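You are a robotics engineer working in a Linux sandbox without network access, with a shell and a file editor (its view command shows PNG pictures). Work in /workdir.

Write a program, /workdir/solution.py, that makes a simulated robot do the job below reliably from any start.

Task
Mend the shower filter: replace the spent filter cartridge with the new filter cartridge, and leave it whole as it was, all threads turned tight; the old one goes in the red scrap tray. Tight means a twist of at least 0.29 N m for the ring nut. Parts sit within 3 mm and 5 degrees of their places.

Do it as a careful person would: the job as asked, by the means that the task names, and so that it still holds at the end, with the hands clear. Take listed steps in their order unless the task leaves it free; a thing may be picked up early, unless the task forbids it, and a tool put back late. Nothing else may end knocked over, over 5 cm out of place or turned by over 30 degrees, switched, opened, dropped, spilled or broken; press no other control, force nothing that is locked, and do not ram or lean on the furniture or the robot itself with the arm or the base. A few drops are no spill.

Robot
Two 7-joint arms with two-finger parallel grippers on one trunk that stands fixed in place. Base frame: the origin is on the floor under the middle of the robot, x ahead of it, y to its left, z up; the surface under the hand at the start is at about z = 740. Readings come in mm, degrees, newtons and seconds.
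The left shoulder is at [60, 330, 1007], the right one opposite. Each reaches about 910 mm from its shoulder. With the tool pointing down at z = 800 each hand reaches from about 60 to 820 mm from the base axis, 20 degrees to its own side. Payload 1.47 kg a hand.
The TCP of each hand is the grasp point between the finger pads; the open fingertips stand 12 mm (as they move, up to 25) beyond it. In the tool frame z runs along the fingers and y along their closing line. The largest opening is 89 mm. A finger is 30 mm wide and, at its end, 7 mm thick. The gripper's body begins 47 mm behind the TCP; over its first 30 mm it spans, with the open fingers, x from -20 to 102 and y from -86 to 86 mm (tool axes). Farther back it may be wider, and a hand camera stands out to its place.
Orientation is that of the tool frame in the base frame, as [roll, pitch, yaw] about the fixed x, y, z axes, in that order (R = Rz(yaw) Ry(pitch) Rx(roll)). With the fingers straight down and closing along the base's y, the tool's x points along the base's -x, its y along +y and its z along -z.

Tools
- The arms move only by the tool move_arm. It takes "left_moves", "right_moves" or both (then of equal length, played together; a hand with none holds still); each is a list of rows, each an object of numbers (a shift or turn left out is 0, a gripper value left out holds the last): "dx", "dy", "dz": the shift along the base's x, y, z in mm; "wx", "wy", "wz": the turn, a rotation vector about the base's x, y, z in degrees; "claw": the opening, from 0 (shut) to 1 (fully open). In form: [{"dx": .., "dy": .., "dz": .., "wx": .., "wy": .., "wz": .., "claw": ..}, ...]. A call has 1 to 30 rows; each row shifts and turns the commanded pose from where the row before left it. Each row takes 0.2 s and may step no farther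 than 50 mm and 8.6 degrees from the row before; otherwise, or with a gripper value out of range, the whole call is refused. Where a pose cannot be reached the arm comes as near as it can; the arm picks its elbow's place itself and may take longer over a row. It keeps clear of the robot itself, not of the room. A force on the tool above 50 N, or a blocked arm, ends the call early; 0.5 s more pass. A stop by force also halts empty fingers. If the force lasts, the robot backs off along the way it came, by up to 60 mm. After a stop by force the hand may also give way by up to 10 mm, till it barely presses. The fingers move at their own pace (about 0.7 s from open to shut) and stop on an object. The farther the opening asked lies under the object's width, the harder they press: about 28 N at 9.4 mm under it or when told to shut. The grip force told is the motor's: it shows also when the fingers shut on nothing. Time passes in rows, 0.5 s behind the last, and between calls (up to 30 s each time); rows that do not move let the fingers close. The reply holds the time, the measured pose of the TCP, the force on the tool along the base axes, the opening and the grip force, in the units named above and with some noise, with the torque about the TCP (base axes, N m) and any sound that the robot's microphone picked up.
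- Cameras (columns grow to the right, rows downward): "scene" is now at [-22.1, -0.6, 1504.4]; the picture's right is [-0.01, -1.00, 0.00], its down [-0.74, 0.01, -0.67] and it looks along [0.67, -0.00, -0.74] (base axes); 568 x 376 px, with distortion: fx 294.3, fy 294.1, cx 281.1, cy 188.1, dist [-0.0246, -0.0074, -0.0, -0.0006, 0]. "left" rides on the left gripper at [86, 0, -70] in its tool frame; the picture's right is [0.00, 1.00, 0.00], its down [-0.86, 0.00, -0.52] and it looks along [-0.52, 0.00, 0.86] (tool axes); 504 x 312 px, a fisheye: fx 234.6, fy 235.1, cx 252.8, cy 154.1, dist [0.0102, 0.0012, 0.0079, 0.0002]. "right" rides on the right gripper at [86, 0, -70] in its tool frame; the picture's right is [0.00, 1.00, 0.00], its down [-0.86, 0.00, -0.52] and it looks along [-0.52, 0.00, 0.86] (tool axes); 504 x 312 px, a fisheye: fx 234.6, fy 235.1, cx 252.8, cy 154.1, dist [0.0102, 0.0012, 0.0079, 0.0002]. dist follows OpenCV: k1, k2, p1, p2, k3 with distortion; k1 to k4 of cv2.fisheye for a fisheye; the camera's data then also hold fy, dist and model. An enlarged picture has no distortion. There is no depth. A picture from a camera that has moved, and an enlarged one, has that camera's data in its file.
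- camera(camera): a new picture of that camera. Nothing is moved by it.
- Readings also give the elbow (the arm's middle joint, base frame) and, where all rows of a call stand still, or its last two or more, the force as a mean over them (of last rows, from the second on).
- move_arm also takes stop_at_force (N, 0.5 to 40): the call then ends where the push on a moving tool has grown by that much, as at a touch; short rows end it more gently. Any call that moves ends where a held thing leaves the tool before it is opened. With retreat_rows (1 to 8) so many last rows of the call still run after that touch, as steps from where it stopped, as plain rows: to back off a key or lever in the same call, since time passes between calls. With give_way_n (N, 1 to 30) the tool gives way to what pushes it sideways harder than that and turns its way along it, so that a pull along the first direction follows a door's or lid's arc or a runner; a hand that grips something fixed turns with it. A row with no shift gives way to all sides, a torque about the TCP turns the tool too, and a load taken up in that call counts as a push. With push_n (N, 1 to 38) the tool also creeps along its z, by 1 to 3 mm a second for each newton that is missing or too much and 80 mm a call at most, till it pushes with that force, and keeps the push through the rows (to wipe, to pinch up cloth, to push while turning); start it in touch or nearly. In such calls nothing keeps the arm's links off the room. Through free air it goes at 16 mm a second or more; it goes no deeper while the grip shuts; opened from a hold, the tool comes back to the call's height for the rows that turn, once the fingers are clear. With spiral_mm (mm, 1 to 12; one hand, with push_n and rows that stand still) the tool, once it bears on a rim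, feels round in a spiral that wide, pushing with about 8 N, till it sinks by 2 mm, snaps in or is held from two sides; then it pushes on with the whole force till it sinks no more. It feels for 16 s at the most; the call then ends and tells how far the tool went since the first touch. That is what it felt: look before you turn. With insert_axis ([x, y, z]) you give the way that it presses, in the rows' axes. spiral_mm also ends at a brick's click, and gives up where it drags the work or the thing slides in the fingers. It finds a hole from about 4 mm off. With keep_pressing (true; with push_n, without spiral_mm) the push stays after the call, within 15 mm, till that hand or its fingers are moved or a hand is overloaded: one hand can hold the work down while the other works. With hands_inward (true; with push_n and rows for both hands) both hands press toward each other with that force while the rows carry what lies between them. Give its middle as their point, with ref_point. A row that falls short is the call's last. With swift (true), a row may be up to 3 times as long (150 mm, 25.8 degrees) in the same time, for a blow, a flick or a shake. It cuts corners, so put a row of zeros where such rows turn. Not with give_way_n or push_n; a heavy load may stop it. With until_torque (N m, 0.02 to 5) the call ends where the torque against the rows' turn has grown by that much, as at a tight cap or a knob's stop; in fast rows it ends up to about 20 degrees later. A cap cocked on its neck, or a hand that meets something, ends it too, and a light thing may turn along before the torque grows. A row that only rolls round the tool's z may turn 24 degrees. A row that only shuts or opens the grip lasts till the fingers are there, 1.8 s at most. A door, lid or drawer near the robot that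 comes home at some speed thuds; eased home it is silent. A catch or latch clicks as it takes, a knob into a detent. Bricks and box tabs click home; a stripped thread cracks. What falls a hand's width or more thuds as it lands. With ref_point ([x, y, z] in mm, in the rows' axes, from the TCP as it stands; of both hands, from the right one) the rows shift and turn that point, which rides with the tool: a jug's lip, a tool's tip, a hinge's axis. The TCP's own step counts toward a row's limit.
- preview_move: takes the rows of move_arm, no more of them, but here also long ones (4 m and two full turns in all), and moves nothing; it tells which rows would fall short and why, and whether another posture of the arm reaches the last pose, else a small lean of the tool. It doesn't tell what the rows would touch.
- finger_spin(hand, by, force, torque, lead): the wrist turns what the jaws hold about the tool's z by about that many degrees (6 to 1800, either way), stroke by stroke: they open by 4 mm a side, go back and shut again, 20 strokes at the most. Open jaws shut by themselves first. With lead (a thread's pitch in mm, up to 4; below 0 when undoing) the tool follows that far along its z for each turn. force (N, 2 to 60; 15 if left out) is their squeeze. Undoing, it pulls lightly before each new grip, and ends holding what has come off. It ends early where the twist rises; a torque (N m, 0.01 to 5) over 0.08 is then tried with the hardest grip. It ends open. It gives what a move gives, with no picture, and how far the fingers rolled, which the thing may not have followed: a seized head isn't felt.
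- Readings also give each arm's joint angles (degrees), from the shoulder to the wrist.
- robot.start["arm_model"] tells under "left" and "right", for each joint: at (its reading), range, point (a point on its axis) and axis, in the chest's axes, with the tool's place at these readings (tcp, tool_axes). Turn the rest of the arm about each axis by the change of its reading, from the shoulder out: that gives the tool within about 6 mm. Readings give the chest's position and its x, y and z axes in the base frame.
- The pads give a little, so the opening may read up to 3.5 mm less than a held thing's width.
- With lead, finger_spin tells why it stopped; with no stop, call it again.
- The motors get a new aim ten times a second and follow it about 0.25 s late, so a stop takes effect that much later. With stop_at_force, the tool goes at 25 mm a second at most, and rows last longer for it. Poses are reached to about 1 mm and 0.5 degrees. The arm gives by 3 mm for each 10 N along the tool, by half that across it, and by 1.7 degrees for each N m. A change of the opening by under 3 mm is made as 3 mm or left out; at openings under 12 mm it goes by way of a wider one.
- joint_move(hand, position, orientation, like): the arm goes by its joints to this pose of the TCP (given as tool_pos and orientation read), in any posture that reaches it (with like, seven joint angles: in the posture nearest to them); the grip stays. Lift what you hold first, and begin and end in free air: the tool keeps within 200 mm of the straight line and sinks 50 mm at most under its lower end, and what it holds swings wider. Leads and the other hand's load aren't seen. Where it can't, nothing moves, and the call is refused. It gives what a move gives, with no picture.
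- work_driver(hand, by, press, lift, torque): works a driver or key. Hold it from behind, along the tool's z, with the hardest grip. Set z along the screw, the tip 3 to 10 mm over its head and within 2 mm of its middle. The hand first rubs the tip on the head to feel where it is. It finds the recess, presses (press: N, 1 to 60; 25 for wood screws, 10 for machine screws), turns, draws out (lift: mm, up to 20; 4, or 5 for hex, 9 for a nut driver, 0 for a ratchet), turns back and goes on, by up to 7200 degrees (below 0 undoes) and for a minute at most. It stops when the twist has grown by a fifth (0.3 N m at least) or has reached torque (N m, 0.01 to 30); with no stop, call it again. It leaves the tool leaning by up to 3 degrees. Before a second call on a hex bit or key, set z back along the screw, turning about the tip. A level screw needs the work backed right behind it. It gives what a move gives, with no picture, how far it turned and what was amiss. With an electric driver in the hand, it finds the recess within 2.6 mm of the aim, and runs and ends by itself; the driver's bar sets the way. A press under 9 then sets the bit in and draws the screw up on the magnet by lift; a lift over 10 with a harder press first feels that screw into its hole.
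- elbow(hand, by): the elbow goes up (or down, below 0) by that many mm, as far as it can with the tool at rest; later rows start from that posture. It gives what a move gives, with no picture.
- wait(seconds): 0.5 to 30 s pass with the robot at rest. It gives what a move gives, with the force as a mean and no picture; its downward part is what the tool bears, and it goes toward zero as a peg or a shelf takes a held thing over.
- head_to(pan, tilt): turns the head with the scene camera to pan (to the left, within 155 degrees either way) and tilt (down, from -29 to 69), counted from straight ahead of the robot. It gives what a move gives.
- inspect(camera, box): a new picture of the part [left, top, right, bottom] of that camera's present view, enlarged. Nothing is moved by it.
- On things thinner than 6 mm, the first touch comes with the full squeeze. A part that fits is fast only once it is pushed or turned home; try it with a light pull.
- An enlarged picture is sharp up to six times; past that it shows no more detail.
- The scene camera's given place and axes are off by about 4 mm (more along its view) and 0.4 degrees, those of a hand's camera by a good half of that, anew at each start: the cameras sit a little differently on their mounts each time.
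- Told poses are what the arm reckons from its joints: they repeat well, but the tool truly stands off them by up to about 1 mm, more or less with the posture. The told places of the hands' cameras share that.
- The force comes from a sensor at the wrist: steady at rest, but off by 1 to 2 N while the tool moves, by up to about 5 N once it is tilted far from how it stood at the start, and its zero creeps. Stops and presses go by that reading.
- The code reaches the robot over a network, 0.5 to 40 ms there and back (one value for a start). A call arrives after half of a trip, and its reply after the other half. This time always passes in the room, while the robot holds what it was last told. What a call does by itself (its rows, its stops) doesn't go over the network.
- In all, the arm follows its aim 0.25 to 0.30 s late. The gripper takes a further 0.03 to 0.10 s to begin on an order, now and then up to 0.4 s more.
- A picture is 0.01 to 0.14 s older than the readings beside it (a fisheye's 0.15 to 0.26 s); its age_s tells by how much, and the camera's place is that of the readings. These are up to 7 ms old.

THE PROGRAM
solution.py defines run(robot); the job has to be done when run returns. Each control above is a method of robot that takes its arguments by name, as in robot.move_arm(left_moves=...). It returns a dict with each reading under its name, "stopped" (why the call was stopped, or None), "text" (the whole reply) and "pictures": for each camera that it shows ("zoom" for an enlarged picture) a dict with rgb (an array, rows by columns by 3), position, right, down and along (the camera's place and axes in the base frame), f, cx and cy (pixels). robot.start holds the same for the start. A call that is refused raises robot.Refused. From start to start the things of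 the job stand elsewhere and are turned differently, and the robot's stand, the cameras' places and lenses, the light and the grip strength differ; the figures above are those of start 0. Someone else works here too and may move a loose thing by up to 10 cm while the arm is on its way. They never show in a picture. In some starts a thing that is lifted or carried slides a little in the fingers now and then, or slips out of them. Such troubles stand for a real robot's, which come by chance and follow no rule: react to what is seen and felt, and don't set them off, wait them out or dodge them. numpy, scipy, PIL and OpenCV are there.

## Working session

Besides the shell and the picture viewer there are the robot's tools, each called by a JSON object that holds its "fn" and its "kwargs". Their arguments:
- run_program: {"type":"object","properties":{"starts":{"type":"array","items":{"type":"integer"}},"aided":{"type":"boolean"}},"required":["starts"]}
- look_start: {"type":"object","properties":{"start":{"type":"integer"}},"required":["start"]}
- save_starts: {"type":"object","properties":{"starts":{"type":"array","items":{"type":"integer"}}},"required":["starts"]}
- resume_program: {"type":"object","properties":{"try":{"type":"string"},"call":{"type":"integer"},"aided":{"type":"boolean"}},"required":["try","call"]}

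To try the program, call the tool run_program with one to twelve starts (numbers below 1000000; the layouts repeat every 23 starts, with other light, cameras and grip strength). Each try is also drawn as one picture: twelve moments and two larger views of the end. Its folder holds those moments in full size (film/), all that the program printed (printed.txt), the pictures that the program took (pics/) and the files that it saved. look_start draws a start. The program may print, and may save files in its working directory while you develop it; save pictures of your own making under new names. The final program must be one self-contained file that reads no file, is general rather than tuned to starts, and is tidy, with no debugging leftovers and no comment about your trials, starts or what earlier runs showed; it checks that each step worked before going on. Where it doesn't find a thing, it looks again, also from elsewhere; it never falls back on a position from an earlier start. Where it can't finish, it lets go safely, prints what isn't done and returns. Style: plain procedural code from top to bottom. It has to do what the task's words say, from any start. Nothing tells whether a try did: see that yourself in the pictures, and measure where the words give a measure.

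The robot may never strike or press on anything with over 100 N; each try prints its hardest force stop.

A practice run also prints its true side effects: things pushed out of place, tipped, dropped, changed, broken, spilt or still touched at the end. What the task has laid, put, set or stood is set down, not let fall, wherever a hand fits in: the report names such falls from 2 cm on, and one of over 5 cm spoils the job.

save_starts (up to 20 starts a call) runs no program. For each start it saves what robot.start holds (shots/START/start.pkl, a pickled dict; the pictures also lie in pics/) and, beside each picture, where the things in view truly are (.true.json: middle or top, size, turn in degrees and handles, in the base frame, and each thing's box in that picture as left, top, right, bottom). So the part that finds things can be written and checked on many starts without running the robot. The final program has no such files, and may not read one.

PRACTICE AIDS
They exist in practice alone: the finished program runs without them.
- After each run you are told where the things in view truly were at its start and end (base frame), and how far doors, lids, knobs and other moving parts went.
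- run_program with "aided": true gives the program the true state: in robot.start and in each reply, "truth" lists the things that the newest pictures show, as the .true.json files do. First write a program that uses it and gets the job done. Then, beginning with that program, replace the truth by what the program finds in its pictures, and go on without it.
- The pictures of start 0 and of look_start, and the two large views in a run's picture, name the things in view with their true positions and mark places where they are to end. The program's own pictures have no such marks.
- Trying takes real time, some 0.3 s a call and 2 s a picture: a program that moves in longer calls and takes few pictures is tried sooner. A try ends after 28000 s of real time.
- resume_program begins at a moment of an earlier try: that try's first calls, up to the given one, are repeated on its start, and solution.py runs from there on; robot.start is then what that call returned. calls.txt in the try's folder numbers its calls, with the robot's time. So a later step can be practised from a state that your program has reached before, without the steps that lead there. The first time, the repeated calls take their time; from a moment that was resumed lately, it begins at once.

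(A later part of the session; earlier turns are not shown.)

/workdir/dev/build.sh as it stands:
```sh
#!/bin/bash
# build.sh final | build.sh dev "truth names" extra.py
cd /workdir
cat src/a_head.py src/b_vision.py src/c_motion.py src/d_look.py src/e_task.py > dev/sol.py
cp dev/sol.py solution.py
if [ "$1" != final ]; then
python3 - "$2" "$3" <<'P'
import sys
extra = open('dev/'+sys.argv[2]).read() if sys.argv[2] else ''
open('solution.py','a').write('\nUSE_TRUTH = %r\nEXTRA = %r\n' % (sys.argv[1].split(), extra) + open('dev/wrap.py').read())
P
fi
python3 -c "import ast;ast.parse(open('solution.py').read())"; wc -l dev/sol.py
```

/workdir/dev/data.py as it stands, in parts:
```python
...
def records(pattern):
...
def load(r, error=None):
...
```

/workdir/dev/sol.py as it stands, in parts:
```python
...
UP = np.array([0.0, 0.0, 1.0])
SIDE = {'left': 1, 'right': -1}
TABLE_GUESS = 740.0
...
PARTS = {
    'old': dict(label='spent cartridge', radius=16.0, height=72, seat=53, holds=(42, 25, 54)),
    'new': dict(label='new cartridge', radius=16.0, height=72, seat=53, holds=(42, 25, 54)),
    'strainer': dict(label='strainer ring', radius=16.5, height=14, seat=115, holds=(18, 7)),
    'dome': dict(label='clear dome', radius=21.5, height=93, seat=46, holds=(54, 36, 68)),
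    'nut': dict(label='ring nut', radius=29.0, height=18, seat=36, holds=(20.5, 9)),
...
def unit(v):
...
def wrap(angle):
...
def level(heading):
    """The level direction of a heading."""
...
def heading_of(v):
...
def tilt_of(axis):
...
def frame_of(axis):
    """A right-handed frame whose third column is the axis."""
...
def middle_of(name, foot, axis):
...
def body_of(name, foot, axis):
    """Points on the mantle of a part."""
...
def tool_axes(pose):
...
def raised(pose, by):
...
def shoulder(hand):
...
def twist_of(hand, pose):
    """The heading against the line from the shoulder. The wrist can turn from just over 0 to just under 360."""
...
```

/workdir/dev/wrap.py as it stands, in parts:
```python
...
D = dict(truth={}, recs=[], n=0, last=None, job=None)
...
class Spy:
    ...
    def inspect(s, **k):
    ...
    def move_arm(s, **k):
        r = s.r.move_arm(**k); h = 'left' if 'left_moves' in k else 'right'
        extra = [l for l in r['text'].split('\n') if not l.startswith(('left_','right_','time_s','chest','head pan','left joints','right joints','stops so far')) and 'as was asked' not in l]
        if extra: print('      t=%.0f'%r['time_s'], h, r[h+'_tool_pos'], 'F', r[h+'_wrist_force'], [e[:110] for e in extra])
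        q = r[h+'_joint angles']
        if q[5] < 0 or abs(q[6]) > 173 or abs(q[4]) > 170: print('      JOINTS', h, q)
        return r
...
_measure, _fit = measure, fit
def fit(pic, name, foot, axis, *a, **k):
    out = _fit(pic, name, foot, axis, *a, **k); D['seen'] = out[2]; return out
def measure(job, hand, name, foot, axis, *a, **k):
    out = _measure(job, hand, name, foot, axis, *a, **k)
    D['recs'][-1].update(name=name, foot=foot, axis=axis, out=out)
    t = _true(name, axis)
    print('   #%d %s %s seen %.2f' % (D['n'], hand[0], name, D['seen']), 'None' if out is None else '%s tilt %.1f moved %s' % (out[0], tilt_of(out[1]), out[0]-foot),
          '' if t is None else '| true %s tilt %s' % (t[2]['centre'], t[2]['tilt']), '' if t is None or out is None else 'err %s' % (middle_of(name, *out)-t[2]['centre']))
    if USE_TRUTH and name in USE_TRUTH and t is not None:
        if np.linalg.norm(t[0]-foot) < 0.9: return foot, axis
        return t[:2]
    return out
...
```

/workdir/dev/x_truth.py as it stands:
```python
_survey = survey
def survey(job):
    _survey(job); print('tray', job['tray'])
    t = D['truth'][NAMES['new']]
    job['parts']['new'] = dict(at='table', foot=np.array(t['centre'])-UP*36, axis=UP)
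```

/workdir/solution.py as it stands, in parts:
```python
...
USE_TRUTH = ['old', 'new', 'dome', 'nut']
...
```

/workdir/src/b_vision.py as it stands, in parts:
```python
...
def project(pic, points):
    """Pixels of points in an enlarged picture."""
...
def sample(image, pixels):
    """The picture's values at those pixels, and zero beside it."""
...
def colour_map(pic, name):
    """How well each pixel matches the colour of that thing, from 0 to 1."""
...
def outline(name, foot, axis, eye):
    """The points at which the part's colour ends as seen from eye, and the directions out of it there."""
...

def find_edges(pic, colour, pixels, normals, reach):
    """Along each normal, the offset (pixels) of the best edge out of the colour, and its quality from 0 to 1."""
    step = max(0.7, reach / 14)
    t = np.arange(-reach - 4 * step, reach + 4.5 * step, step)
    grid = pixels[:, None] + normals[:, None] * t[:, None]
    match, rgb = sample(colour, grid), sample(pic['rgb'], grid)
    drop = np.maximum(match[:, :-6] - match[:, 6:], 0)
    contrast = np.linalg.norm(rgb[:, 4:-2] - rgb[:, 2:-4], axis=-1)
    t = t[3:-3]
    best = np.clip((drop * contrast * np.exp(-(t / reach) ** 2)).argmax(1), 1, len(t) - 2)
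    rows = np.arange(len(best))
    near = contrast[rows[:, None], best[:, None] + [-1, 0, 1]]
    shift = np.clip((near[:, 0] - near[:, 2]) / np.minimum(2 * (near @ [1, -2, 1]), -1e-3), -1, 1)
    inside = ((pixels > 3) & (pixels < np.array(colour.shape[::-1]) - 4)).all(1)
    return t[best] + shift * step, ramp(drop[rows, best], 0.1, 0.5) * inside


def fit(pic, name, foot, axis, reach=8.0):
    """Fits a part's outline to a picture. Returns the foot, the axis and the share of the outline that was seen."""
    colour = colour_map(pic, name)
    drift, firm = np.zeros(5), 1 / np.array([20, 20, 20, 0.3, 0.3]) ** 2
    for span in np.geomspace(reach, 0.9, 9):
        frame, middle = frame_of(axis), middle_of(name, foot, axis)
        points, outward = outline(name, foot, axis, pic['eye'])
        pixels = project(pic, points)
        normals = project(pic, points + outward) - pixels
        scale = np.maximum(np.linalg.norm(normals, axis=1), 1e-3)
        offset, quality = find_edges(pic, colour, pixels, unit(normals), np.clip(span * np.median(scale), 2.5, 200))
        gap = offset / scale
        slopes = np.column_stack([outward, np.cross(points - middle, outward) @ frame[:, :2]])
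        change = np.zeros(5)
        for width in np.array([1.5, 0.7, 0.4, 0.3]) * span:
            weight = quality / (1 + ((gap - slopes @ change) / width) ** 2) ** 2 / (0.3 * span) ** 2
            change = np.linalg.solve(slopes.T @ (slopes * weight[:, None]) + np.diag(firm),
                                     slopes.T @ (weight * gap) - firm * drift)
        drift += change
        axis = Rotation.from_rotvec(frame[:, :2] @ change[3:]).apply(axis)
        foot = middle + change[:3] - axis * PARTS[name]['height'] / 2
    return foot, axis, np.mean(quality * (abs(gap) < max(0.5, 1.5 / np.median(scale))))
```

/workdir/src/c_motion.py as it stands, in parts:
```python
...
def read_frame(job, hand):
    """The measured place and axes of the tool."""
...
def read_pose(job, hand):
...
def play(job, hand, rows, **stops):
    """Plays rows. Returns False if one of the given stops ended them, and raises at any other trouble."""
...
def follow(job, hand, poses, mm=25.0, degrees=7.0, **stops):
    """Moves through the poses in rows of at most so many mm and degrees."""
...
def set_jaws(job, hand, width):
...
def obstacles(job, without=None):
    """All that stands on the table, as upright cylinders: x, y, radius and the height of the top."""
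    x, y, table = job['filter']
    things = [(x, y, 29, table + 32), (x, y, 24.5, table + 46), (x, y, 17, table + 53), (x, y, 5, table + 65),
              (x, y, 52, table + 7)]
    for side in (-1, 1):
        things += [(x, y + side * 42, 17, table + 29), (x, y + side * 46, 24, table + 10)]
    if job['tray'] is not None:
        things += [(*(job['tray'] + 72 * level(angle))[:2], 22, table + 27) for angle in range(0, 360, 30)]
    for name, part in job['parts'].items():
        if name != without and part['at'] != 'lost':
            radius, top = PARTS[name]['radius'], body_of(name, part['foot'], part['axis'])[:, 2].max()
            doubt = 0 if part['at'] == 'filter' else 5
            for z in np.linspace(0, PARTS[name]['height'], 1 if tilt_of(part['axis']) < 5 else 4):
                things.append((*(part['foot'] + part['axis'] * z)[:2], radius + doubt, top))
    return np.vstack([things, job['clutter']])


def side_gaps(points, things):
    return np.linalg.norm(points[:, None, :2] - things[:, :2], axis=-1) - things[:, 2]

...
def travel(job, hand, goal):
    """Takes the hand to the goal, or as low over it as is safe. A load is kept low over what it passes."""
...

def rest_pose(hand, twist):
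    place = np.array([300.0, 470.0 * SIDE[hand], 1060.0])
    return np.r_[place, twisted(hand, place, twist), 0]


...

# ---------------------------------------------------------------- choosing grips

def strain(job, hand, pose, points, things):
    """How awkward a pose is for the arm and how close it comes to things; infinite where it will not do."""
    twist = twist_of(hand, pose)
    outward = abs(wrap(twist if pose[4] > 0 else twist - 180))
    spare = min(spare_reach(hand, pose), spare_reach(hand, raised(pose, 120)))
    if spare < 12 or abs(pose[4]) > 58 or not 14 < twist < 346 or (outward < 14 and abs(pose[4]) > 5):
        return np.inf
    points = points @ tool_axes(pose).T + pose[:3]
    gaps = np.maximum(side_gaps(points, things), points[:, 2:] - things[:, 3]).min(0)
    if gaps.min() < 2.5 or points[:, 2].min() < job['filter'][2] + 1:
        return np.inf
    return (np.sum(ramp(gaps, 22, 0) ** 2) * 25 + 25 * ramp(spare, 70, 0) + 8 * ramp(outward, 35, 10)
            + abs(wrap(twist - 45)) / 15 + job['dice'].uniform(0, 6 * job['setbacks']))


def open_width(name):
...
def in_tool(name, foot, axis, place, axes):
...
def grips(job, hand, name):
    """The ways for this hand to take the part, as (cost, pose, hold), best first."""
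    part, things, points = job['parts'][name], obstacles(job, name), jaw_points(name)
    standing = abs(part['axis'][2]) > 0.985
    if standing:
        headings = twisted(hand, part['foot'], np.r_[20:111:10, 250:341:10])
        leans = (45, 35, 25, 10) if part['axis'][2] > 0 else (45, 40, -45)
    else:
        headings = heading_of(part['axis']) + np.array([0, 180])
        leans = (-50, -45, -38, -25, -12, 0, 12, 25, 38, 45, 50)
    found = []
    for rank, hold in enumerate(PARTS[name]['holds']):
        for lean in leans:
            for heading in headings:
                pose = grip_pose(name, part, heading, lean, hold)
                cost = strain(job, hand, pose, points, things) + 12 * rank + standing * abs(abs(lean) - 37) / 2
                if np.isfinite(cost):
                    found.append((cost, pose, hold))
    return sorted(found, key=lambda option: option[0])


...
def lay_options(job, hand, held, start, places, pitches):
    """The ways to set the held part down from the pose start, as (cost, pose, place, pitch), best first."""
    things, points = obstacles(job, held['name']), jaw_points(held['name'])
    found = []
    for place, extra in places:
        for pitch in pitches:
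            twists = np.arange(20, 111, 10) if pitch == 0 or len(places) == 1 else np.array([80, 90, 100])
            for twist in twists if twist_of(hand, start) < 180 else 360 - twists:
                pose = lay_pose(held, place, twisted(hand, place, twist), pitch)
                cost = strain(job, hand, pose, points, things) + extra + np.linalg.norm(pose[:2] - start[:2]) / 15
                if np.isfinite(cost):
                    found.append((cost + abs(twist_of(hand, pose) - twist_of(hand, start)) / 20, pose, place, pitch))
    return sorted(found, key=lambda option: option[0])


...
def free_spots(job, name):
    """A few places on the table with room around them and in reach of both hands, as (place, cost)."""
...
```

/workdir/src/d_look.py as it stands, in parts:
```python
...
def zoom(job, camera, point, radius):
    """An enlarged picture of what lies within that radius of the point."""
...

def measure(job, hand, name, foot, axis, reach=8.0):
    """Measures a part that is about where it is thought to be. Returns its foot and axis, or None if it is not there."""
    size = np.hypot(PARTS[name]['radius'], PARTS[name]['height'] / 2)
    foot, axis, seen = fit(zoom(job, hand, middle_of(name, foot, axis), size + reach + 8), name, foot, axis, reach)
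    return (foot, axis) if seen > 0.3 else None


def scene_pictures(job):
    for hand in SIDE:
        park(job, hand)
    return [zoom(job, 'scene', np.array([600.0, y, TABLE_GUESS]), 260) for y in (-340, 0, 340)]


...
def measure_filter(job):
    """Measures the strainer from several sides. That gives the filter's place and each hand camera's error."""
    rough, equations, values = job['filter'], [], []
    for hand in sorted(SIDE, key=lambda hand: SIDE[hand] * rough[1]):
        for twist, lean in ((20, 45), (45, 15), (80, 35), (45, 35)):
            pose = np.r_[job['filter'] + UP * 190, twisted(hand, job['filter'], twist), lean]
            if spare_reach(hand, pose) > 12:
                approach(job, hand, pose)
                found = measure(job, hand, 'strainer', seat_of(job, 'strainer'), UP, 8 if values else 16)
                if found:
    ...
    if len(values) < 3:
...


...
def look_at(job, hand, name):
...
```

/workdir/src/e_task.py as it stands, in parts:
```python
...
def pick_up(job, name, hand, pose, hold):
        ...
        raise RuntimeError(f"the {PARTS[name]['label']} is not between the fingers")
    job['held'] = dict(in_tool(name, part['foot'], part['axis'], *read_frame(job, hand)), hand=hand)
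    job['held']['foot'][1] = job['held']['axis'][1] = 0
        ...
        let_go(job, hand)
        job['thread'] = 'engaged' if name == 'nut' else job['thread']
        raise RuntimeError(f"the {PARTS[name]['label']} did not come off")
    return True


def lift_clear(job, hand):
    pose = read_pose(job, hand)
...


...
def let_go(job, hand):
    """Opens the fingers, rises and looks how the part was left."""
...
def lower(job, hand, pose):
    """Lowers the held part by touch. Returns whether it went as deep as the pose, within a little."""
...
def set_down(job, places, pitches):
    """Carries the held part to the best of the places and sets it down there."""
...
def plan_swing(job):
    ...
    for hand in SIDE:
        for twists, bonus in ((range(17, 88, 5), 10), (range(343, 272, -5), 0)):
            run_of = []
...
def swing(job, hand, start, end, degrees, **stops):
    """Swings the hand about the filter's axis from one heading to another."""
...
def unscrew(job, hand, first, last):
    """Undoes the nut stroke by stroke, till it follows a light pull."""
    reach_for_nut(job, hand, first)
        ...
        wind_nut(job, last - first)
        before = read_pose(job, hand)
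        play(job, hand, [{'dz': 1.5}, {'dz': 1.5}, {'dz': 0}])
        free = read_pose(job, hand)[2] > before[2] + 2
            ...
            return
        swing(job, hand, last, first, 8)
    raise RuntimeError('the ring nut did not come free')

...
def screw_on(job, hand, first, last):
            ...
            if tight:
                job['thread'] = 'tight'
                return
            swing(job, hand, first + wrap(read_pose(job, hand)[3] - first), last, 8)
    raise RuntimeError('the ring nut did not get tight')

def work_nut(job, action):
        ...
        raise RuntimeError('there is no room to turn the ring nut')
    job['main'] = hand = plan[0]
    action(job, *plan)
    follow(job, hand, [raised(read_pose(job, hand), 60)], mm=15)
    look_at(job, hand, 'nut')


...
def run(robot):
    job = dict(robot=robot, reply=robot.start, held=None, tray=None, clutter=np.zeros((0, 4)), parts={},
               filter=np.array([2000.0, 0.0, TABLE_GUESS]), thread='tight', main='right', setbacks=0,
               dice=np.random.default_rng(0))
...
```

View /workdir/m0.png

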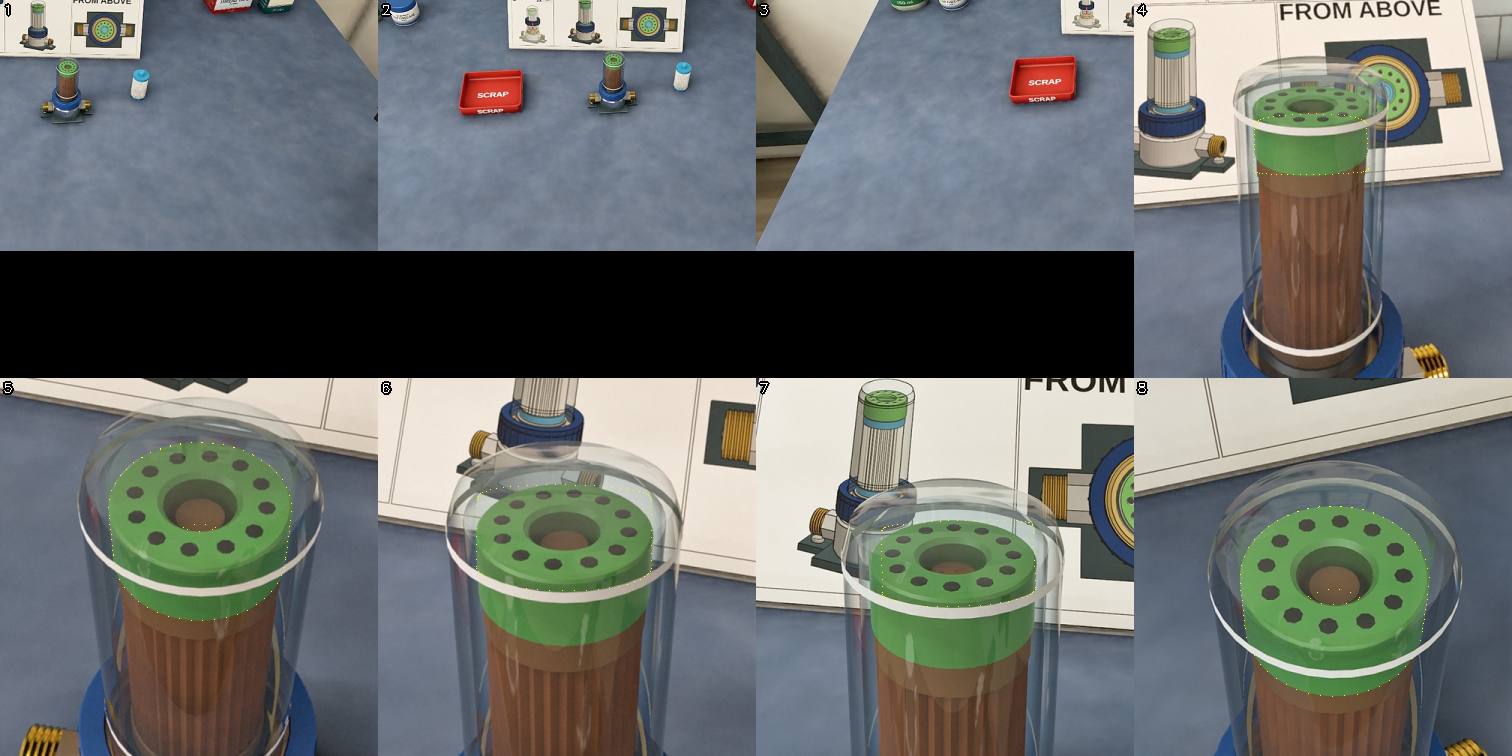

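```bash
cd /workdir; python3 - <<'E'
import re
p='src/b_vision.py'; s=open(p).read()
s=s.replace('''def find_edges(''','''def square(span, step, axes):
    """Shifts on a square grid along the first two of the axes."""
    steps = np.arange(-span, span + 0.01, step)
    return np.stack(np.meshgrid(steps, steps), -1).reshape(-1, 2) @ axes[:, :2].T


def match(pic, colour, name, foot, axis, shifts):
    """Of the part moved by each of the shifts, the foot at which its outline follows the colour best, and how well."""
    points, outward = (values[::2] for values in outline(name, foot, axis, pic['eye']))
    inside, outside = (sample(colour, project(pic, points + outward * by + shifts[:, None])) for by in (-1.2, 1.6))
    scores = (inside - outside).mean(1)
    return foot + shifts[scores.argmax()], scores.max()


def find_edges(''')
s=s.replace('''def fit(pic, name, foot, axis, reach=8.0):''','''def fit(pic, colour, name, foot, axis, give):''')
s=s.replace('''    """Fits a part's outline to a picture. Returns the foot, the axis and the share of the outline that was seen."""
    colour = colour_map(pic, name)
    drift, firm = np.zeros(5), 1 / np.array([20, 20, 20, 0.3, 0.3]) ** 2
    for span in np.geomspace(reach, 0.9, 9):''','''    """Fits a part's outline to a picture; give (radians) tells how far its axis may be off.
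    Returns the foot, the axis and the share of the outline that was seen."""
    drift, firm = np.zeros(5), 1 / np.array([20, 20, 20, give, give]) ** 2
    for span in np.geomspace(3.0, 0.9, 7):''')
open(p,'w').write(s)

p='src/d_look.py'; s=open(p).read()
a=s.index('def measure(job'); b=s.index('def scene_pictures')
s=s[:a]+'''def recognise(pic, name, foot, axis, reach, give):
    colour = colour_map(pic, name)
    foot, _ = match(pic, colour, name, foot, axis, square(reach, 1.0, frame_of(unit(foot - pic['eye']))))
    return fit(pic, colour, name, foot, axis, give)


def measure(job, hand, name, foot, axis, reach=8.0, give=0.1):
    """Measures a part that is about where it is thought to be. Returns its foot and axis, or None if it is not there."""
    size = np.hypot(PARTS[name]['radius'], PARTS[name]['height'] / 2)
    pic = zoom(job, hand, middle_of(name, foot, axis), size + reach + 6)
    foot, axis, seen = recognise(pic, name, foot, axis, reach, give)
    return (foot, axis) if seen > 0.3 else None


'''+s[b:]
s=s.replace("np.array([600.0, y, TABLE_GUESS]), 260) for y in (-340, 0, 340)]","np.array([640.0, y, TABLE_GUESS]), 260) for y in (-220, 220)]")
s=s.replace("for twist, lean in ((20, 45), (45, 15), (80, 35), (45, 35)):","for twist, lean in ((25, 40), (45, 15), (85, 30), (50, 35)):")
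s=s.replace("UP, 8 if values else 16)","UP, 10 if values else 20, 0.001)")
s=s.replace("job['filter'] + UP * 190,","job['filter'] + UP * 195,")
open(p,'w').write(s)

p='src/c_motion.py'; s=open(p).read()
a=s.index('def rest_pose'); b=s.index('# ---------------------------------------------------------------- choosing grips')
s=s[:a]+'''def go_to_station(job, hand, bearing, twist):
    """Draws the empty hand back and holds it high near its shoulder, with the elbow up and the wrist bent."""
    pose = read_pose(job, hand)
    out = (pose[:3] - shoulder(hand)) * [1, 1, 0]
    if np.linalg.norm(out) > 560 or pose[2] < 1000:
        travel(job, hand, np.r_[shoulder(hand) + unit(out) * min(500, np.linalg.norm(out)) + UP * 10, pose[3:]])
    pose = np.r_[shoulder(hand) + 330 * level(bearing) + UP * 55, bearing + SIDE[hand] * twist, 0]
    job['reply'] = job['robot'].joint_move(
        hand=hand, position=pose[:3].tolist(), like=[float(-SIDE[hand] * bearing), -29, 0, 129, 0, 80, float(twist - 180)],
        orientation=Rotation.from_matrix(tool_axes(pose)).as_euler('xyz', degrees=True).tolist())


def park(job, hand):
    if hand not in job['parked']:
        go_to_station(job, hand, 30.0 * SIDE[hand], 45)
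        job['parked'].add(hand)


def approach(job, hand, goal):
    """Brings the empty hand over the goal with the other one out of the way. Wide turns are made at a station."""
    park(job, 'left' if hand == 'right' else 'right')
    now, joints = read_pose(job, hand), job['reply'][hand + '_joint angles']
    if (hand in job['parked'] or abs(twist_of(hand, now) - twist_of(hand, goal)) > 100 or now[4] * goal[4] < -100
            or abs(joints[2]) > 20 or joints[5] < 3):
        go_to_station(job, hand, heading_of(goal[:3] - shoulder(hand)), twist_of(hand, goal))
        job['parked'].discard(hand)
    travel(job, hand, goal)


'''+s[b:]
s=s.replace("not 14 < twist < 346 or (outward < 14 and","not 14 < twist < 346 or (outward < 19 and")
s=s.replace("np.r_[20:111:10, 250:341:10]","np.r_[23:114:10, 247:338:10]").replace("twists = np.arange(20, 111, 10)","twists = np.arange(23, 114, 10)")
open(p,'w').write(s)
p='src/e_task.py'; s=open(p).read()
s=s.replace("(range(17, 88, 5), 10), (range(343, 272, -5), 0)","(range(23, 94, 5), 10), (range(337, 266, -5), 0)")
s=s.replace("setbacks=0,","setbacks=0, parked=set(),")
open(p,'w').write(s)
p='dev/wrap.py'; s=open(p).read()
s=s.replace('''def fit(pic, name, foot, axis, *a, **k):
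    out = _fit(pic, name, foot, axis, *a, **k)''','''def fit(*a, **k):
    out = _fit(*a, **k)''')
s=s.replace("if q[5] < 0 or abs(q[6]) > 173 or abs(q[4]) > 170: print","if (q[5] < 4 or abs(q[6]) > 173 or abs(q[4]) > 170 or abs(q[2]) > 25) and r['time_s'] > D.get('jt', 0)+25 and not D.update(jt=r['time_s']): print")
s=s.replace("if USE_TRUTH and name in USE_TRUTH and t is not None:","if USE_TRUTH and name in USE_TRUTH and t is not None and job['tray'] is not None:")
open(p,'w').write(s)
E
cd dev; python3 - <<'E'
from data import *
for r in records('013*')[3:10]:
    f,a,s = recognise(load(r), 'strainer', r['foot'], UP, 20, 0.001); print(f-[658,-100,855], s)
E
cd ..; dev/build.sh dev "old new dome nut strainer" x_truth.py
```

```text
[0.28 1.9  2.73] 0.86285794
[0.77 1.48 3.3 ] 0.9325843
[-0.5   1.26  2.77] 0.94976294
[-0.35 -0.24 -0.76] 0.9678346
[-0.67  0.03 -0.18] 0.8913044
[-0.74  0.5  -0.55] 0.95348835
[-0.49  0.12 -0.59] 0.96451414
926 dev/sol.py
```

{"fn": "run_program", "kwargs": {"starts": [3], "aided": true}}

```text
start 3: the program ran to its end; ended at 445 s after 260 calls; force stops 0; side effects: none; picture: runs/014_start3/film.png
truly, at the start (base frame, mm): new filter cartridge middle [694.0, -258.0, 776.0], turned -10.0 degrees; strainer ring middle [658.0, -100.0, 862.0], turned -90.0 degrees; clear filter dome middle [658.0, -100.0, 832.0], turned -90.0 degrees; ring nut middle [658.0, -100.0, 785.0], turned -90.0 degrees; spent filter cartridge middle [658.0, -100.0, 829.0], turned -90.0 degrees; scrap top [698.0, 160.0, 744.0], turned -90.0 degrees
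truly, at the end (base frame, mm): new filter cartridge middle [694.0, -258.0, 776.0], turned -10.0 degrees; strainer ring middle [658.0, -100.0, 862.0], turned -90.0 degrees; clear filter dome middle [489.0, -160.0, 786.0], turned -90.0 degrees; ring nut middle [531.0, 20.0, 749.0], turned 46.0 degrees; spent filter cartridge middle [658.0, -100.0, 829.0], turned -90.0 degrees; scrap top [698.0, 160.0, 744.0], turned -90.0 degrees; red scrap tray middle [698.0, 160.0, 752.0], turned -90.0 degrees; shower filter leaflet middle [924.0, -87.0, 873.0], turned -96.0 degrees
EXC RuntimeError('no hand can take the strainer ring')
END t=445 cpu=2 setbacks=0
```

```bash
cd /workdir; cat runs/014_start3/log.txt | cut -c1-200 | head -50
```

```text
rough filter [639. -96. 740.]
   #3 l strainer seen 0.95 [657.9 -98.7 858. ] tilt 0.0 moved [18.9 -2.7  3. ] | true [658.0, -100.0, 862.0] tilt 0 err [-0.1  1.3  3. ]
   #4 l strainer seen 0.88 [658.7 -98.7 858.1] tilt 0.0 moved [ 0.8 -0.   0.1] | true [658.0, -100.0, 862.0] tilt 0 err [0.7 1.3 3.1]
   #5 l strainer seen 0.95 [657.  -99.  857.9] tilt 0.0 moved [-1.7 -0.2 -0.3] | true [658.0, -100.0, 862.0] tilt 0 err [-1.   1.   2.9]
   #6 r strainer seen 0.97 [ 657.6 -100.2  854.3] tilt 0.0 moved [ 0.6 -1.2 -3.5] | true [658.0, -100.0, 862.0] tilt 0 err [-0.4 -0.2 -0.7]
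   #7 r strainer seen 0.89 [657.2 -99.6 854.7] tilt 0.0 moved [-0.4  0.6  0.4] | true [658.0, -100.0, 862.0] tilt 0 err [-0.8  0.4 -0.3]
   #8 r strainer seen 0.98 [657.2 -99.5 854.5] tilt 0.0 moved [ 0.   0.1 -0.2] | true [658.0, -100.0, 862.0] tilt 0 err [-0.8  0.5 -0.5]
   #9 r strainer seen 0.98 [ 657.3 -100.1  854.5] tilt 0.0 moved [ 0.1 -0.6 -0. ] | true [658.0, -100.0, 862.0] tilt 0 err [-0.7 -0.1 -0.5]
filter [658.  -99.8 740.3] errors [ 1.3 -1.   2.5] [-0.9  0.5 -0.4]
tray [696.  162.  744.3]
unscrew t=43 right -72 -2
      JOINTS right [43.4, 34.8, -26.5, 108.1, -101.2, 5.1, -52.0]
      JOINTS right [55.1, 39.8, -41.4, 106.3, -101.5, -2.9, -45.2]
      JOINTS right [66.7, 48.7, -57.7, 109.4, -78.9, -14.7, -58.5]
      JOINTS right [50.4, 58.7, -25.2, 66.5, -22.6, 72.7, -64.4]
      JOINTS right [70.0, 54.2, -64.1, 108.1, -79.4, -20.8, -53.2]
      JOINTS right [69.2, 51.9, -62.1, 109.2, -78.2, -18.4, -56.4]
      JOINTS right [67.6, 49.1, -59.1, 109.2, -79.9, -15.4, -57.1]
      JOINTS right [52.7, 27.4, -36.8, 115.2, -70.6, 2.8, -83.4]
   #12 r nut seen 0.40 [656.7 -98.5 783. ] tilt 6.0 moved [-1.3  1.3 -1.9] | true [658.0, -99.0, 793.0] tilt 0 err [-0.4  0.3 -1. ]
pick_up t=384 nut right [654.3 -92.  812.4 -61.9  45. ] twist 84 hold 20.5
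   #13 r nut seen 0.39 [656.4 -97.2 784.8] tilt 4.1 moved [-1.6  1.8  0.8] | true [658.0, -99.0, 793.0] tilt 0 err [-1.3  1.3  0.7]
   #14 r nut seen 0.71 [ 658.3 -100.1  784.3] tilt 0.7 moved [ 0.3 -1.1  0.3] | true [658.0, -99.0, 793.0] tilt 0 err [ 0.3 -1.2  0.3]
   #15 r nut seen 0.73 [658.4 -99.1 897. ] tilt 0.1 moved [ 0.5 -0.6  0.4] | true [658.0, -99.0, 906.0] tilt 0 err [ 0.4 -0.1 -0. ]
   #16 r nut seen 0.74 [530.2  20.5 757.7] tilt 0.2 moved [0.7 0.4 0.5] | true [530.0, 20.0, 767.0] tilt 0 err [ 0.3  0.5 -0.3]
lower t=414 [521.6  20.9 768.5  -6.3  44.6] twist 44 now [521.7  21.  786.3  -6.4  44.6] held [13.8  0.  26. ]
let_go t=417 [522.4  21.4 769.   -5.8  44.7]
   #17 r nut seen 0.50 [530.5  20.4 741.3] tilt 2.6 moved [-0.3 -0.4  0.5] | true [531.0, 20.0, 749.0] tilt 0 err [-0.3  0.7  1.3]
pick_up t=420 dome right [650.8 -96.9 851.4 -21.9  35. ] twist 43 hold 54
   #18 r dome seen 0.41 [ 657.6 -106.   793.4] tilt 0.5 moved [-0.4 -6.3  7.1] | true [659.0, -99.0, 832.0] tilt 0 err [-1.5 -6.6  7.9]
   #19 r dome seen 0.84 [659.7 -99.5 787.5] tilt 2.0 moved [ 0.7 -0.5  2. ] | true [659.0, -99.0, 832.0] tilt 0 err [ 1.5 -2.   2. ]
   #20 r dome seen 0.79 [660.4 -99.9 888.5] tilt 0.6 moved [ 1.4 -1.2  2. ] | true [659.0, -99.0, 934.0] tilt 0 err [ 1.8 -1.1  1. ]
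   #21 r dome seen 0.80 [ 490.8 -161.7  759. ] tilt 1.4 moved [ 1.  -1.4  1.4] | true [489.0, -160.0, 804.0] tilt 0 err [ 2.7 -1.1  1.5]
lower t=440 [ 482.7 -156.9  804.4  -21.4   35.4] twist 44 now [ 482.6 -157.1  822.3  -21.5   35.3] held [30.7 -0.2 56.8]
let_go t=442 [ 482.8 -157.1  804.4  -21.4   35.2]
   #22 r dome seen 0.76 [ 493.  -160.8  738.3] tilt 1.3 moved [ 3.  -0.8 -1.9] | true [489.0, -160.0, 786.0] tilt 0 err [ 3.  -0.4 -1.2]
Traceback (most recent call last):
  File "solution.py", line 1004, in run
    try: _run(Spy(robot))
         ~~~~^^^^^^^^^^^^
  File "solution.py", line 923, in run
    if not next_step(job):
           ~~~~~~~~~^^^^^
  File "solution.py", line 899, in next_step
    put_on_table(job, in_the_way[-1])
    ~~~~~~~~~~~~^^^^^^^^^^^^^^^^^^^^^
  File "solution.py", line 751, in put_on_table
    raise RuntimeError(f"no hand can take the {PARTS[name]['label']}")
RuntimeError: no hand can take the strainer ring
```

```bash
cd /workdir; python3 - <<'E'
p='src/c_motion.py'; s=open(p).read()
a=s.index("            radius, top = PARTS[name]['radius']"); b=s.index("    return np.vstack([things, job['clutter']])")
s=s[:a]+'''            radius, top = PARTS[name]['radius'], body_of(name, part['foot'], part['axis'])[:, 2].max()
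            if part['at'] != 'filter':
                radius += 5
            elif name in ('old', 'new'):
                things.append((*part['foot'][:2], 7, top))
                top -= 13
            for z in np.linspace(0, PARTS[name]['height'], 1 if tilt_of(part['axis']) < 5 else 4):
                things.append((*(part['foot'] + part['axis'] * z)[:2], radius, top))
'''+s[b:]
open(p,'w').write(s)
E
dev/build.sh dev "old new dome nut strainer" x_truth.py
```

```text
930 dev/sol.py
```

{"fn": "run_program", "kwargs": {"starts": [3], "aided": true}}

```text
start 3: the program ran to its end; ended at 374 s after 215 calls; force stops 1, the hardest at 50 N; side effects: sf ring is still touched; picture: runs/015_start3/film.png
truly, at the start (base frame, mm): new filter cartridge middle [694.0, -258.0, 776.0], turned -10.0 degrees; strainer ring middle [658.0, -100.0, 862.0], turned -90.0 degrees; clear filter dome middle [658.0, -100.0, 832.0], turned -90.0 degrees; ring nut middle [658.0, -100.0, 785.0], turned -90.0 degrees; spent filter cartridge middle [658.0, -100.0, 829.0], turned -90.0 degrees; scrap top [698.0, 160.0, 744.0], turned -90.0 degrees
truly, at the end (base frame, mm): new filter cartridge middle [694.0, -258.0, 776.0], turned -10.0 degrees; strainer ring middle [658.0, -100.0, 862.0], turned -90.0 degrees; clear filter dome middle [658.0, -100.0, 832.0], turned -92.0 degrees; ring nut middle [658.0, -100.0, 793.0], turned -81.0 degrees; spent filter cartridge middle [658.0, -100.0, 829.0], turned -90.0 degrees; scrap top [698.0, 160.0, 744.0], turned -90.0 degrees; shower filter leaflet middle [924.0, -87.0, 873.0], turned -96.0 degrees; red scrap tray middle [698.0, 160.0, 752.0], turned -90.0 degrees
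EXC RuntimeError('the right hand did not get there (stopped in row 3 (right hand): the force on the tool passed its limit at 50 N (the readings are from after the stop); the commanded pose is now the measured one)')
END t=374 cpu=1 setbacks=0
```

```bash
cd /workdir; sed -n '/pick_up.*strainer/,$p' runs/015_start3/log.txt | sed 's/moved.*| true/true/' | cut -c1-170 | head -110
```

```text
(no output)
```

```bash
cd /workdir; tail -n 34 runs/015_start3/log.txt | cut -c1-220; tail -n 12 runs/015_start3/calls.txt
```

```text
   #8 r strainer seen 0.97 [657.3 -99.3 854.6] tilt 0.0 moved [ 0.2  0.6 -0.2] | true [658.0, -100.0, 862.0] tilt 0 err [-0.7  0.7 -0.4]
   #9 r strainer seen 0.95 [ 657.5 -100.1  854.4] tilt 0.0 moved [ 0.2 -0.8 -0.2] | true [658.0, -100.0, 862.0] tilt 0 err [-0.5 -0.1 -0.6]
filter [658.  -99.8 740.1] errors [ 1.2 -1.1  2.4] [-0.8  0.5 -0.2]
tray [696.  162.  744.1]
unscrew t=43 right -72 -2
      JOINTS right [44.3, 35.1, -27.6, 108.1, -99.4, 4.6, -53.3]
      JOINTS right [55.9, 40.4, -42.6, 106.6, -98.7, -3.7, -47.3]
      JOINTS right [68.4, 51.1, -60.5, 108.8, -79.7, -16.8, -55.6]
      JOINTS right [68.9, 51.4, -61.3, 109.0, -79.0, -17.4, -56.2]
      JOINTS right [65.8, 47.5, -56.4, 109.1, -80.7, -13.4, -57.9]
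      JOINTS right [68.5, 50.4, -60.6, 109.7, -77.4, -16.9, -58.3]
      JOINTS right [66.9, 47.8, -57.5, 110.0, -78.4, -13.6, -59.6]
      t=374 right [649.7, -100.8, 814.3] F [-0.3, -0.2, -0.1] ['stopped in row 3 (right hand): the force on the tool passed its limit at 50 N (the readings are from after the']
Traceback (most recent call last):
  File "solution.py", line 1008, in run
    try: _run(Spy(robot))
         ~~~~^^^^^^^^^^^^
  File "solution.py", line 927, in run
    if not next_step(job):
           ~~~~~~~~~^^^^^
  File "solution.py", line 901, in next_step
    work_nut(job, unscrew)
    ~~~~~~~~^^^^^^^^^^^^^^
  File "solution.py", line 879, in work_nut
    action(job, *plan)
    ~~~~~~^^^^^^^^^^^^
  File "solution.py", line 975, in g
    return f(job, *a, **k)
  File "solution.py", line 818, in unscrew
    play(job, hand, [{'dz': -1.5}, {'dz': -1.5}, {'claw': open_width('nut') / 89}])
    ~~~~^^^^^^^^^^^^^^^^^^^^^^^^^^^^^^^^^^^^^^^^^^^^^^^^^^^^^^^^^^^^^^^^^^^^^^^^^^^
  File "solution.py", line 298, in play
    raise RuntimeError(f"the {hand} hand did not get there ({stopped or 'out of reach'})")
RuntimeError: the right hand did not get there (stopped in row 3 (right hand): the force on the tool passed its limit at 50 N (the readings are from after the stop); the commanded pose is now the measured one)
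204 356.3 s move_arm
205 357.3 s move_arm
206 358.4 s move_arm
207 361.2 s move_arm
208 362.4 s move_arm
209 363.7 s move_arm
210 366.5 s move_arm
211 367.4 s move_arm
212 368.8 s move_arm
213 371.6 s move_arm
214 372.7 s move_arm
215 373.7 s move_arm
```

```bash
cd /workdir; cat > solution.py <<'E'
def run(robot):
    def show(tag, r):
        print(tag, r['right_tool_pos'], r['right_orientation'], 'F', r['right_wrist_force'], 'T', r['right_ft_torque'], 'w', r['right_gripper_width'], r['stopped'])
    def tr():
        r = robot.inspect(camera='right', box=[150,50,350,250]); print([(x['name'], x['centre'], x['yaw'], x['tilt']) for x in r['truth'] if 'nut' in x['name']])
    show('start', robot.start); tr()
    for dz in (1,1,1,0,-1,-1,-1,0):
        show(dz, robot.move_arm(right_moves=[{'dz':dz},{'dz':0}]))
    tr()
    show('open', robot.move_arm(right_moves=[{'claw':75/89},{'dz':0}])); tr()
E
```

```text
(no output)
```

{"fn": "resume_program", "kwargs": {"try": "015_start3", "call": 213, "aided": true}}

```text
start 3: the program ran to its end; ended at 380 s after 12 calls; force stops 0; side effects: none; picture: runs/016_start3/film.png
truly, at the start (base frame, mm): new filter cartridge middle [694.0, -258.0, 776.0], turned -10.0 degrees; strainer ring middle [658.0, -100.0, 862.0], turned -90.0 degrees; clear filter dome middle [658.0, -100.0, 832.0], turned -90.0 degrees; ring nut middle [658.0, -100.0, 785.0], turned -90.0 degrees; spent filter cartridge middle [658.0, -100.0, 829.0], turned -90.0 degrees; scrap top [698.0, 160.0, 744.0], turned -90.0 degrees
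truly, at the end (base frame, mm): new filter cartridge middle [694.0, -258.0, 776.0], turned -10.0 degrees; clear filter dome middle [658.0, -100.0, 832.0], turned -90.0 degrees; ring nut middle [658.0, -100.0, 793.0], turned -80.0 degrees; spent filter cartridge middle [658.0, -100.0, 829.0], turned -90.0 degrees; scrap top [698.0, 160.0, 744.0], turned -90.0 degrees; shower filter leaflet middle [924.0, -87.0, 873.0], turned -96.0 degrees; red scrap tray middle [698.0, 160.0, 752.0], turned -90.0 degrees
start [649.6, -99.5, 812.9] [179.8, 45.0, 177.7] F [0.9, 0.3, 0.0] T [0.0, -0.04, 0.0] w 56.8 None
[('ring nut', [658.0, -100.0, 793.0], -82.0, 0)]
1 [649.6, -99.5, 814.0] [179.9, 44.9, 177.6] F [0.3, 0.2, -0.6] T [-0.01, -0.06, 0.0] w 56.8 None
1 [649.7, -99.4, 814.8] [179.9, 44.9, 177.6] F [0.4, -0.3, -0.6] T [0.02, -0.04, 0.03] w 56.8 None
1 [649.6, -99.8, 815.6] [179.9, 44.8, 177.6] F [0.1, -0.3, -0.5] T [0.02, -0.03, 0.01] w 56.8 None
0 [649.7, -99.8, 815.8] [179.9, 44.9, 177.6] F [0.1, -0.3, -0.6] T [0.01, -0.06, 0.01] w 56.8 None
-1 [649.7, -99.7, 814.9] [179.8, 44.8, 177.6] F [-0.1, 0.4, -0.4] T [0.03, -0.01, 0.03] w 56.8 None
-1 [649.6, -99.8, 813.8] [179.9, 44.8, 177.6] F [-0.2, 0.2, -0.6] T [0.04, -0.03, 0.03] w 56.8 None
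-1 [649.6, -99.8, 813.7] [-180.0, 44.9, 177.7] F [0.2, 0.1, 2.0] T [-0.03, -0.03, 0.02] w 56.8 None
0 [649.6, -99.8, 813.7] [-180.0, 45.0, 177.7] F [0.3, 0.2, 2.4] T [-0.05, -0.07, 0.01] w 56.8 None
[('ring nut', [658.0, -100.0, 793.0], -80.0, 1)]
open [649.7, -99.9, 813.1] [180.0, 44.9, 177.7] F [0.1, -0.1, -0.3] T [-0.01, -0.04, 0.01] w 75.6 None
[('ring nut', [658.0, -100.0, 793.0], -80.0, 0)]
```

```bash
cd /workdir; python3 - <<'E'
p='src/e_task.py'; s=open(p).read()
a=s.index("    job['held'] = dict(in_tool(name, part['foot']"); b=s.index("def lift_clear")
s=s[:a]+'''    note_hold(job, hand, name)
    lift_off(job, hand)
    return True


def note_hold(job, hand, name):
    part = job['parts'][name]
    job['held'] = dict(in_tool(name, part['foot'], part['axis'], *read_frame(job, hand)), hand=hand)
    job['held']['foot'][1] = job['held']['axis'][1] = 0
    part['at'] = 'lost'


def lift_off(job, hand):
    """Lifts the gripped part from where it sits. If it does not come, it is eased back and let go."""
    start, held = read_pose(job, hand), job['held']
    if not lift_clear(job, hand):
        lower(job, hand, start)
        if held['name'] == 'nut' and job['thread'] == 'free':
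            job['thread'] = 'doubtful'
        let_go(job, hand)
        raise RuntimeError(f"the {held['label']} did not come off")


'''+s[b:]
a=s.index("        before = read_pose(job, hand)\n"); b=s.index("        swing(job, hand, last, first, 8)\n    raise RuntimeError('the ring nut did not come free')")
s=s[:a]+'''        before = read_frame(job, hand)[0]
        play(job, hand, [{'dz': 1.8}, {'dz': 1.8}, {'dz': 0}])
        rise = read_frame(job, hand)[0][2] - before[2]
        if rise > 2.2:
            job['thread'] = 'free'
            job['parts']['nut']['foot'] += UP * rise
            note_hold(job, hand, 'nut')
            lift_off(job, hand)
            return set_down(job, free_spots(job, 'nut'), [0])
        set_jaws(job, hand, open_width('nut'))
'''+s[b:]
s=s.replace('''"""Undoes the nut stroke by stroke, till it follows a light pull."""''','''"""Undoes the nut stroke by stroke till it follows a light pull, and puts it aside."""''')
s=s.replace('''    job['main'] = hand = plan[0]
    action(job, *plan)
    follow(job, hand, [raised(read_pose(job, hand), 60)], mm=15)
    look_at(job, hand, 'nut')
''','''    job['main'] = plan[0]
    action(job, *plan)
''')
s=s.replace('''                job['thread'] = 'tight'
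                return
''','''                job['thread'] = 'tight'
                follow(job, hand, [raised(read_pose(job, hand), 40)], mm=15)
                return look_at(job, hand, 'nut')
''')
s=s.replace("job['thread'] = 'doubtful'","job['thread'] = 'engaged'")
open(p,'w').write(s)
E
dev/build.sh dev "old new dome nut strainer" x_truth.py
```

```text
944 dev/sol.py
```

{"fn": "run_program", "kwargs": {"starts": [3], "aided": true}}

```text
start 3: the program ran to its end; ended at 705 s after 392 calls; force stops 0; side effects: sf ring is still touched; sf dome does not stay where it was left; picture: runs/017_start3/film.png
truly, at the start (base frame, mm): new filter cartridge middle [694.0, -258.0, 776.0], turned -10.0 degrees; strainer ring middle [658.0, -100.0, 862.0], turned -90.0 degrees; clear filter dome middle [658.0, -100.0, 832.0], turned -90.0 degrees; ring nut middle [658.0, -100.0, 785.0], turned -90.0 degrees; spent filter cartridge middle [658.0, -100.0, 829.0], turned -90.0 degrees; scrap top [698.0, 160.0, 744.0], turned -90.0 degrees
truly, at the end (base frame, mm): new filter cartridge middle [658.0, -100.0, 829.0], turned 3.0 degrees; strainer ring middle [658.0, -100.0, 862.0], turned -91.0 degrees; clear filter dome middle [660.0, -105.0, 935.0], turned -98.0 degrees; ring nut middle [658.0, -103.0, 905.0], turned -142.0 degrees; spent filter cartridge middle [696.0, 162.0, 780.0], turned -69.0 degrees; scrap top [698.0, 160.0, 744.0], turned -90.0 degrees; shower filter leaflet middle [924.0, -87.0, 873.0], turned -96.0 degrees; red scrap tray middle [698.0, 160.0, 752.0], turned -90.0 degrees
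EXC RuntimeError('the ring nut did not go down')
END t=706 cpu=4 setbacks=0
```

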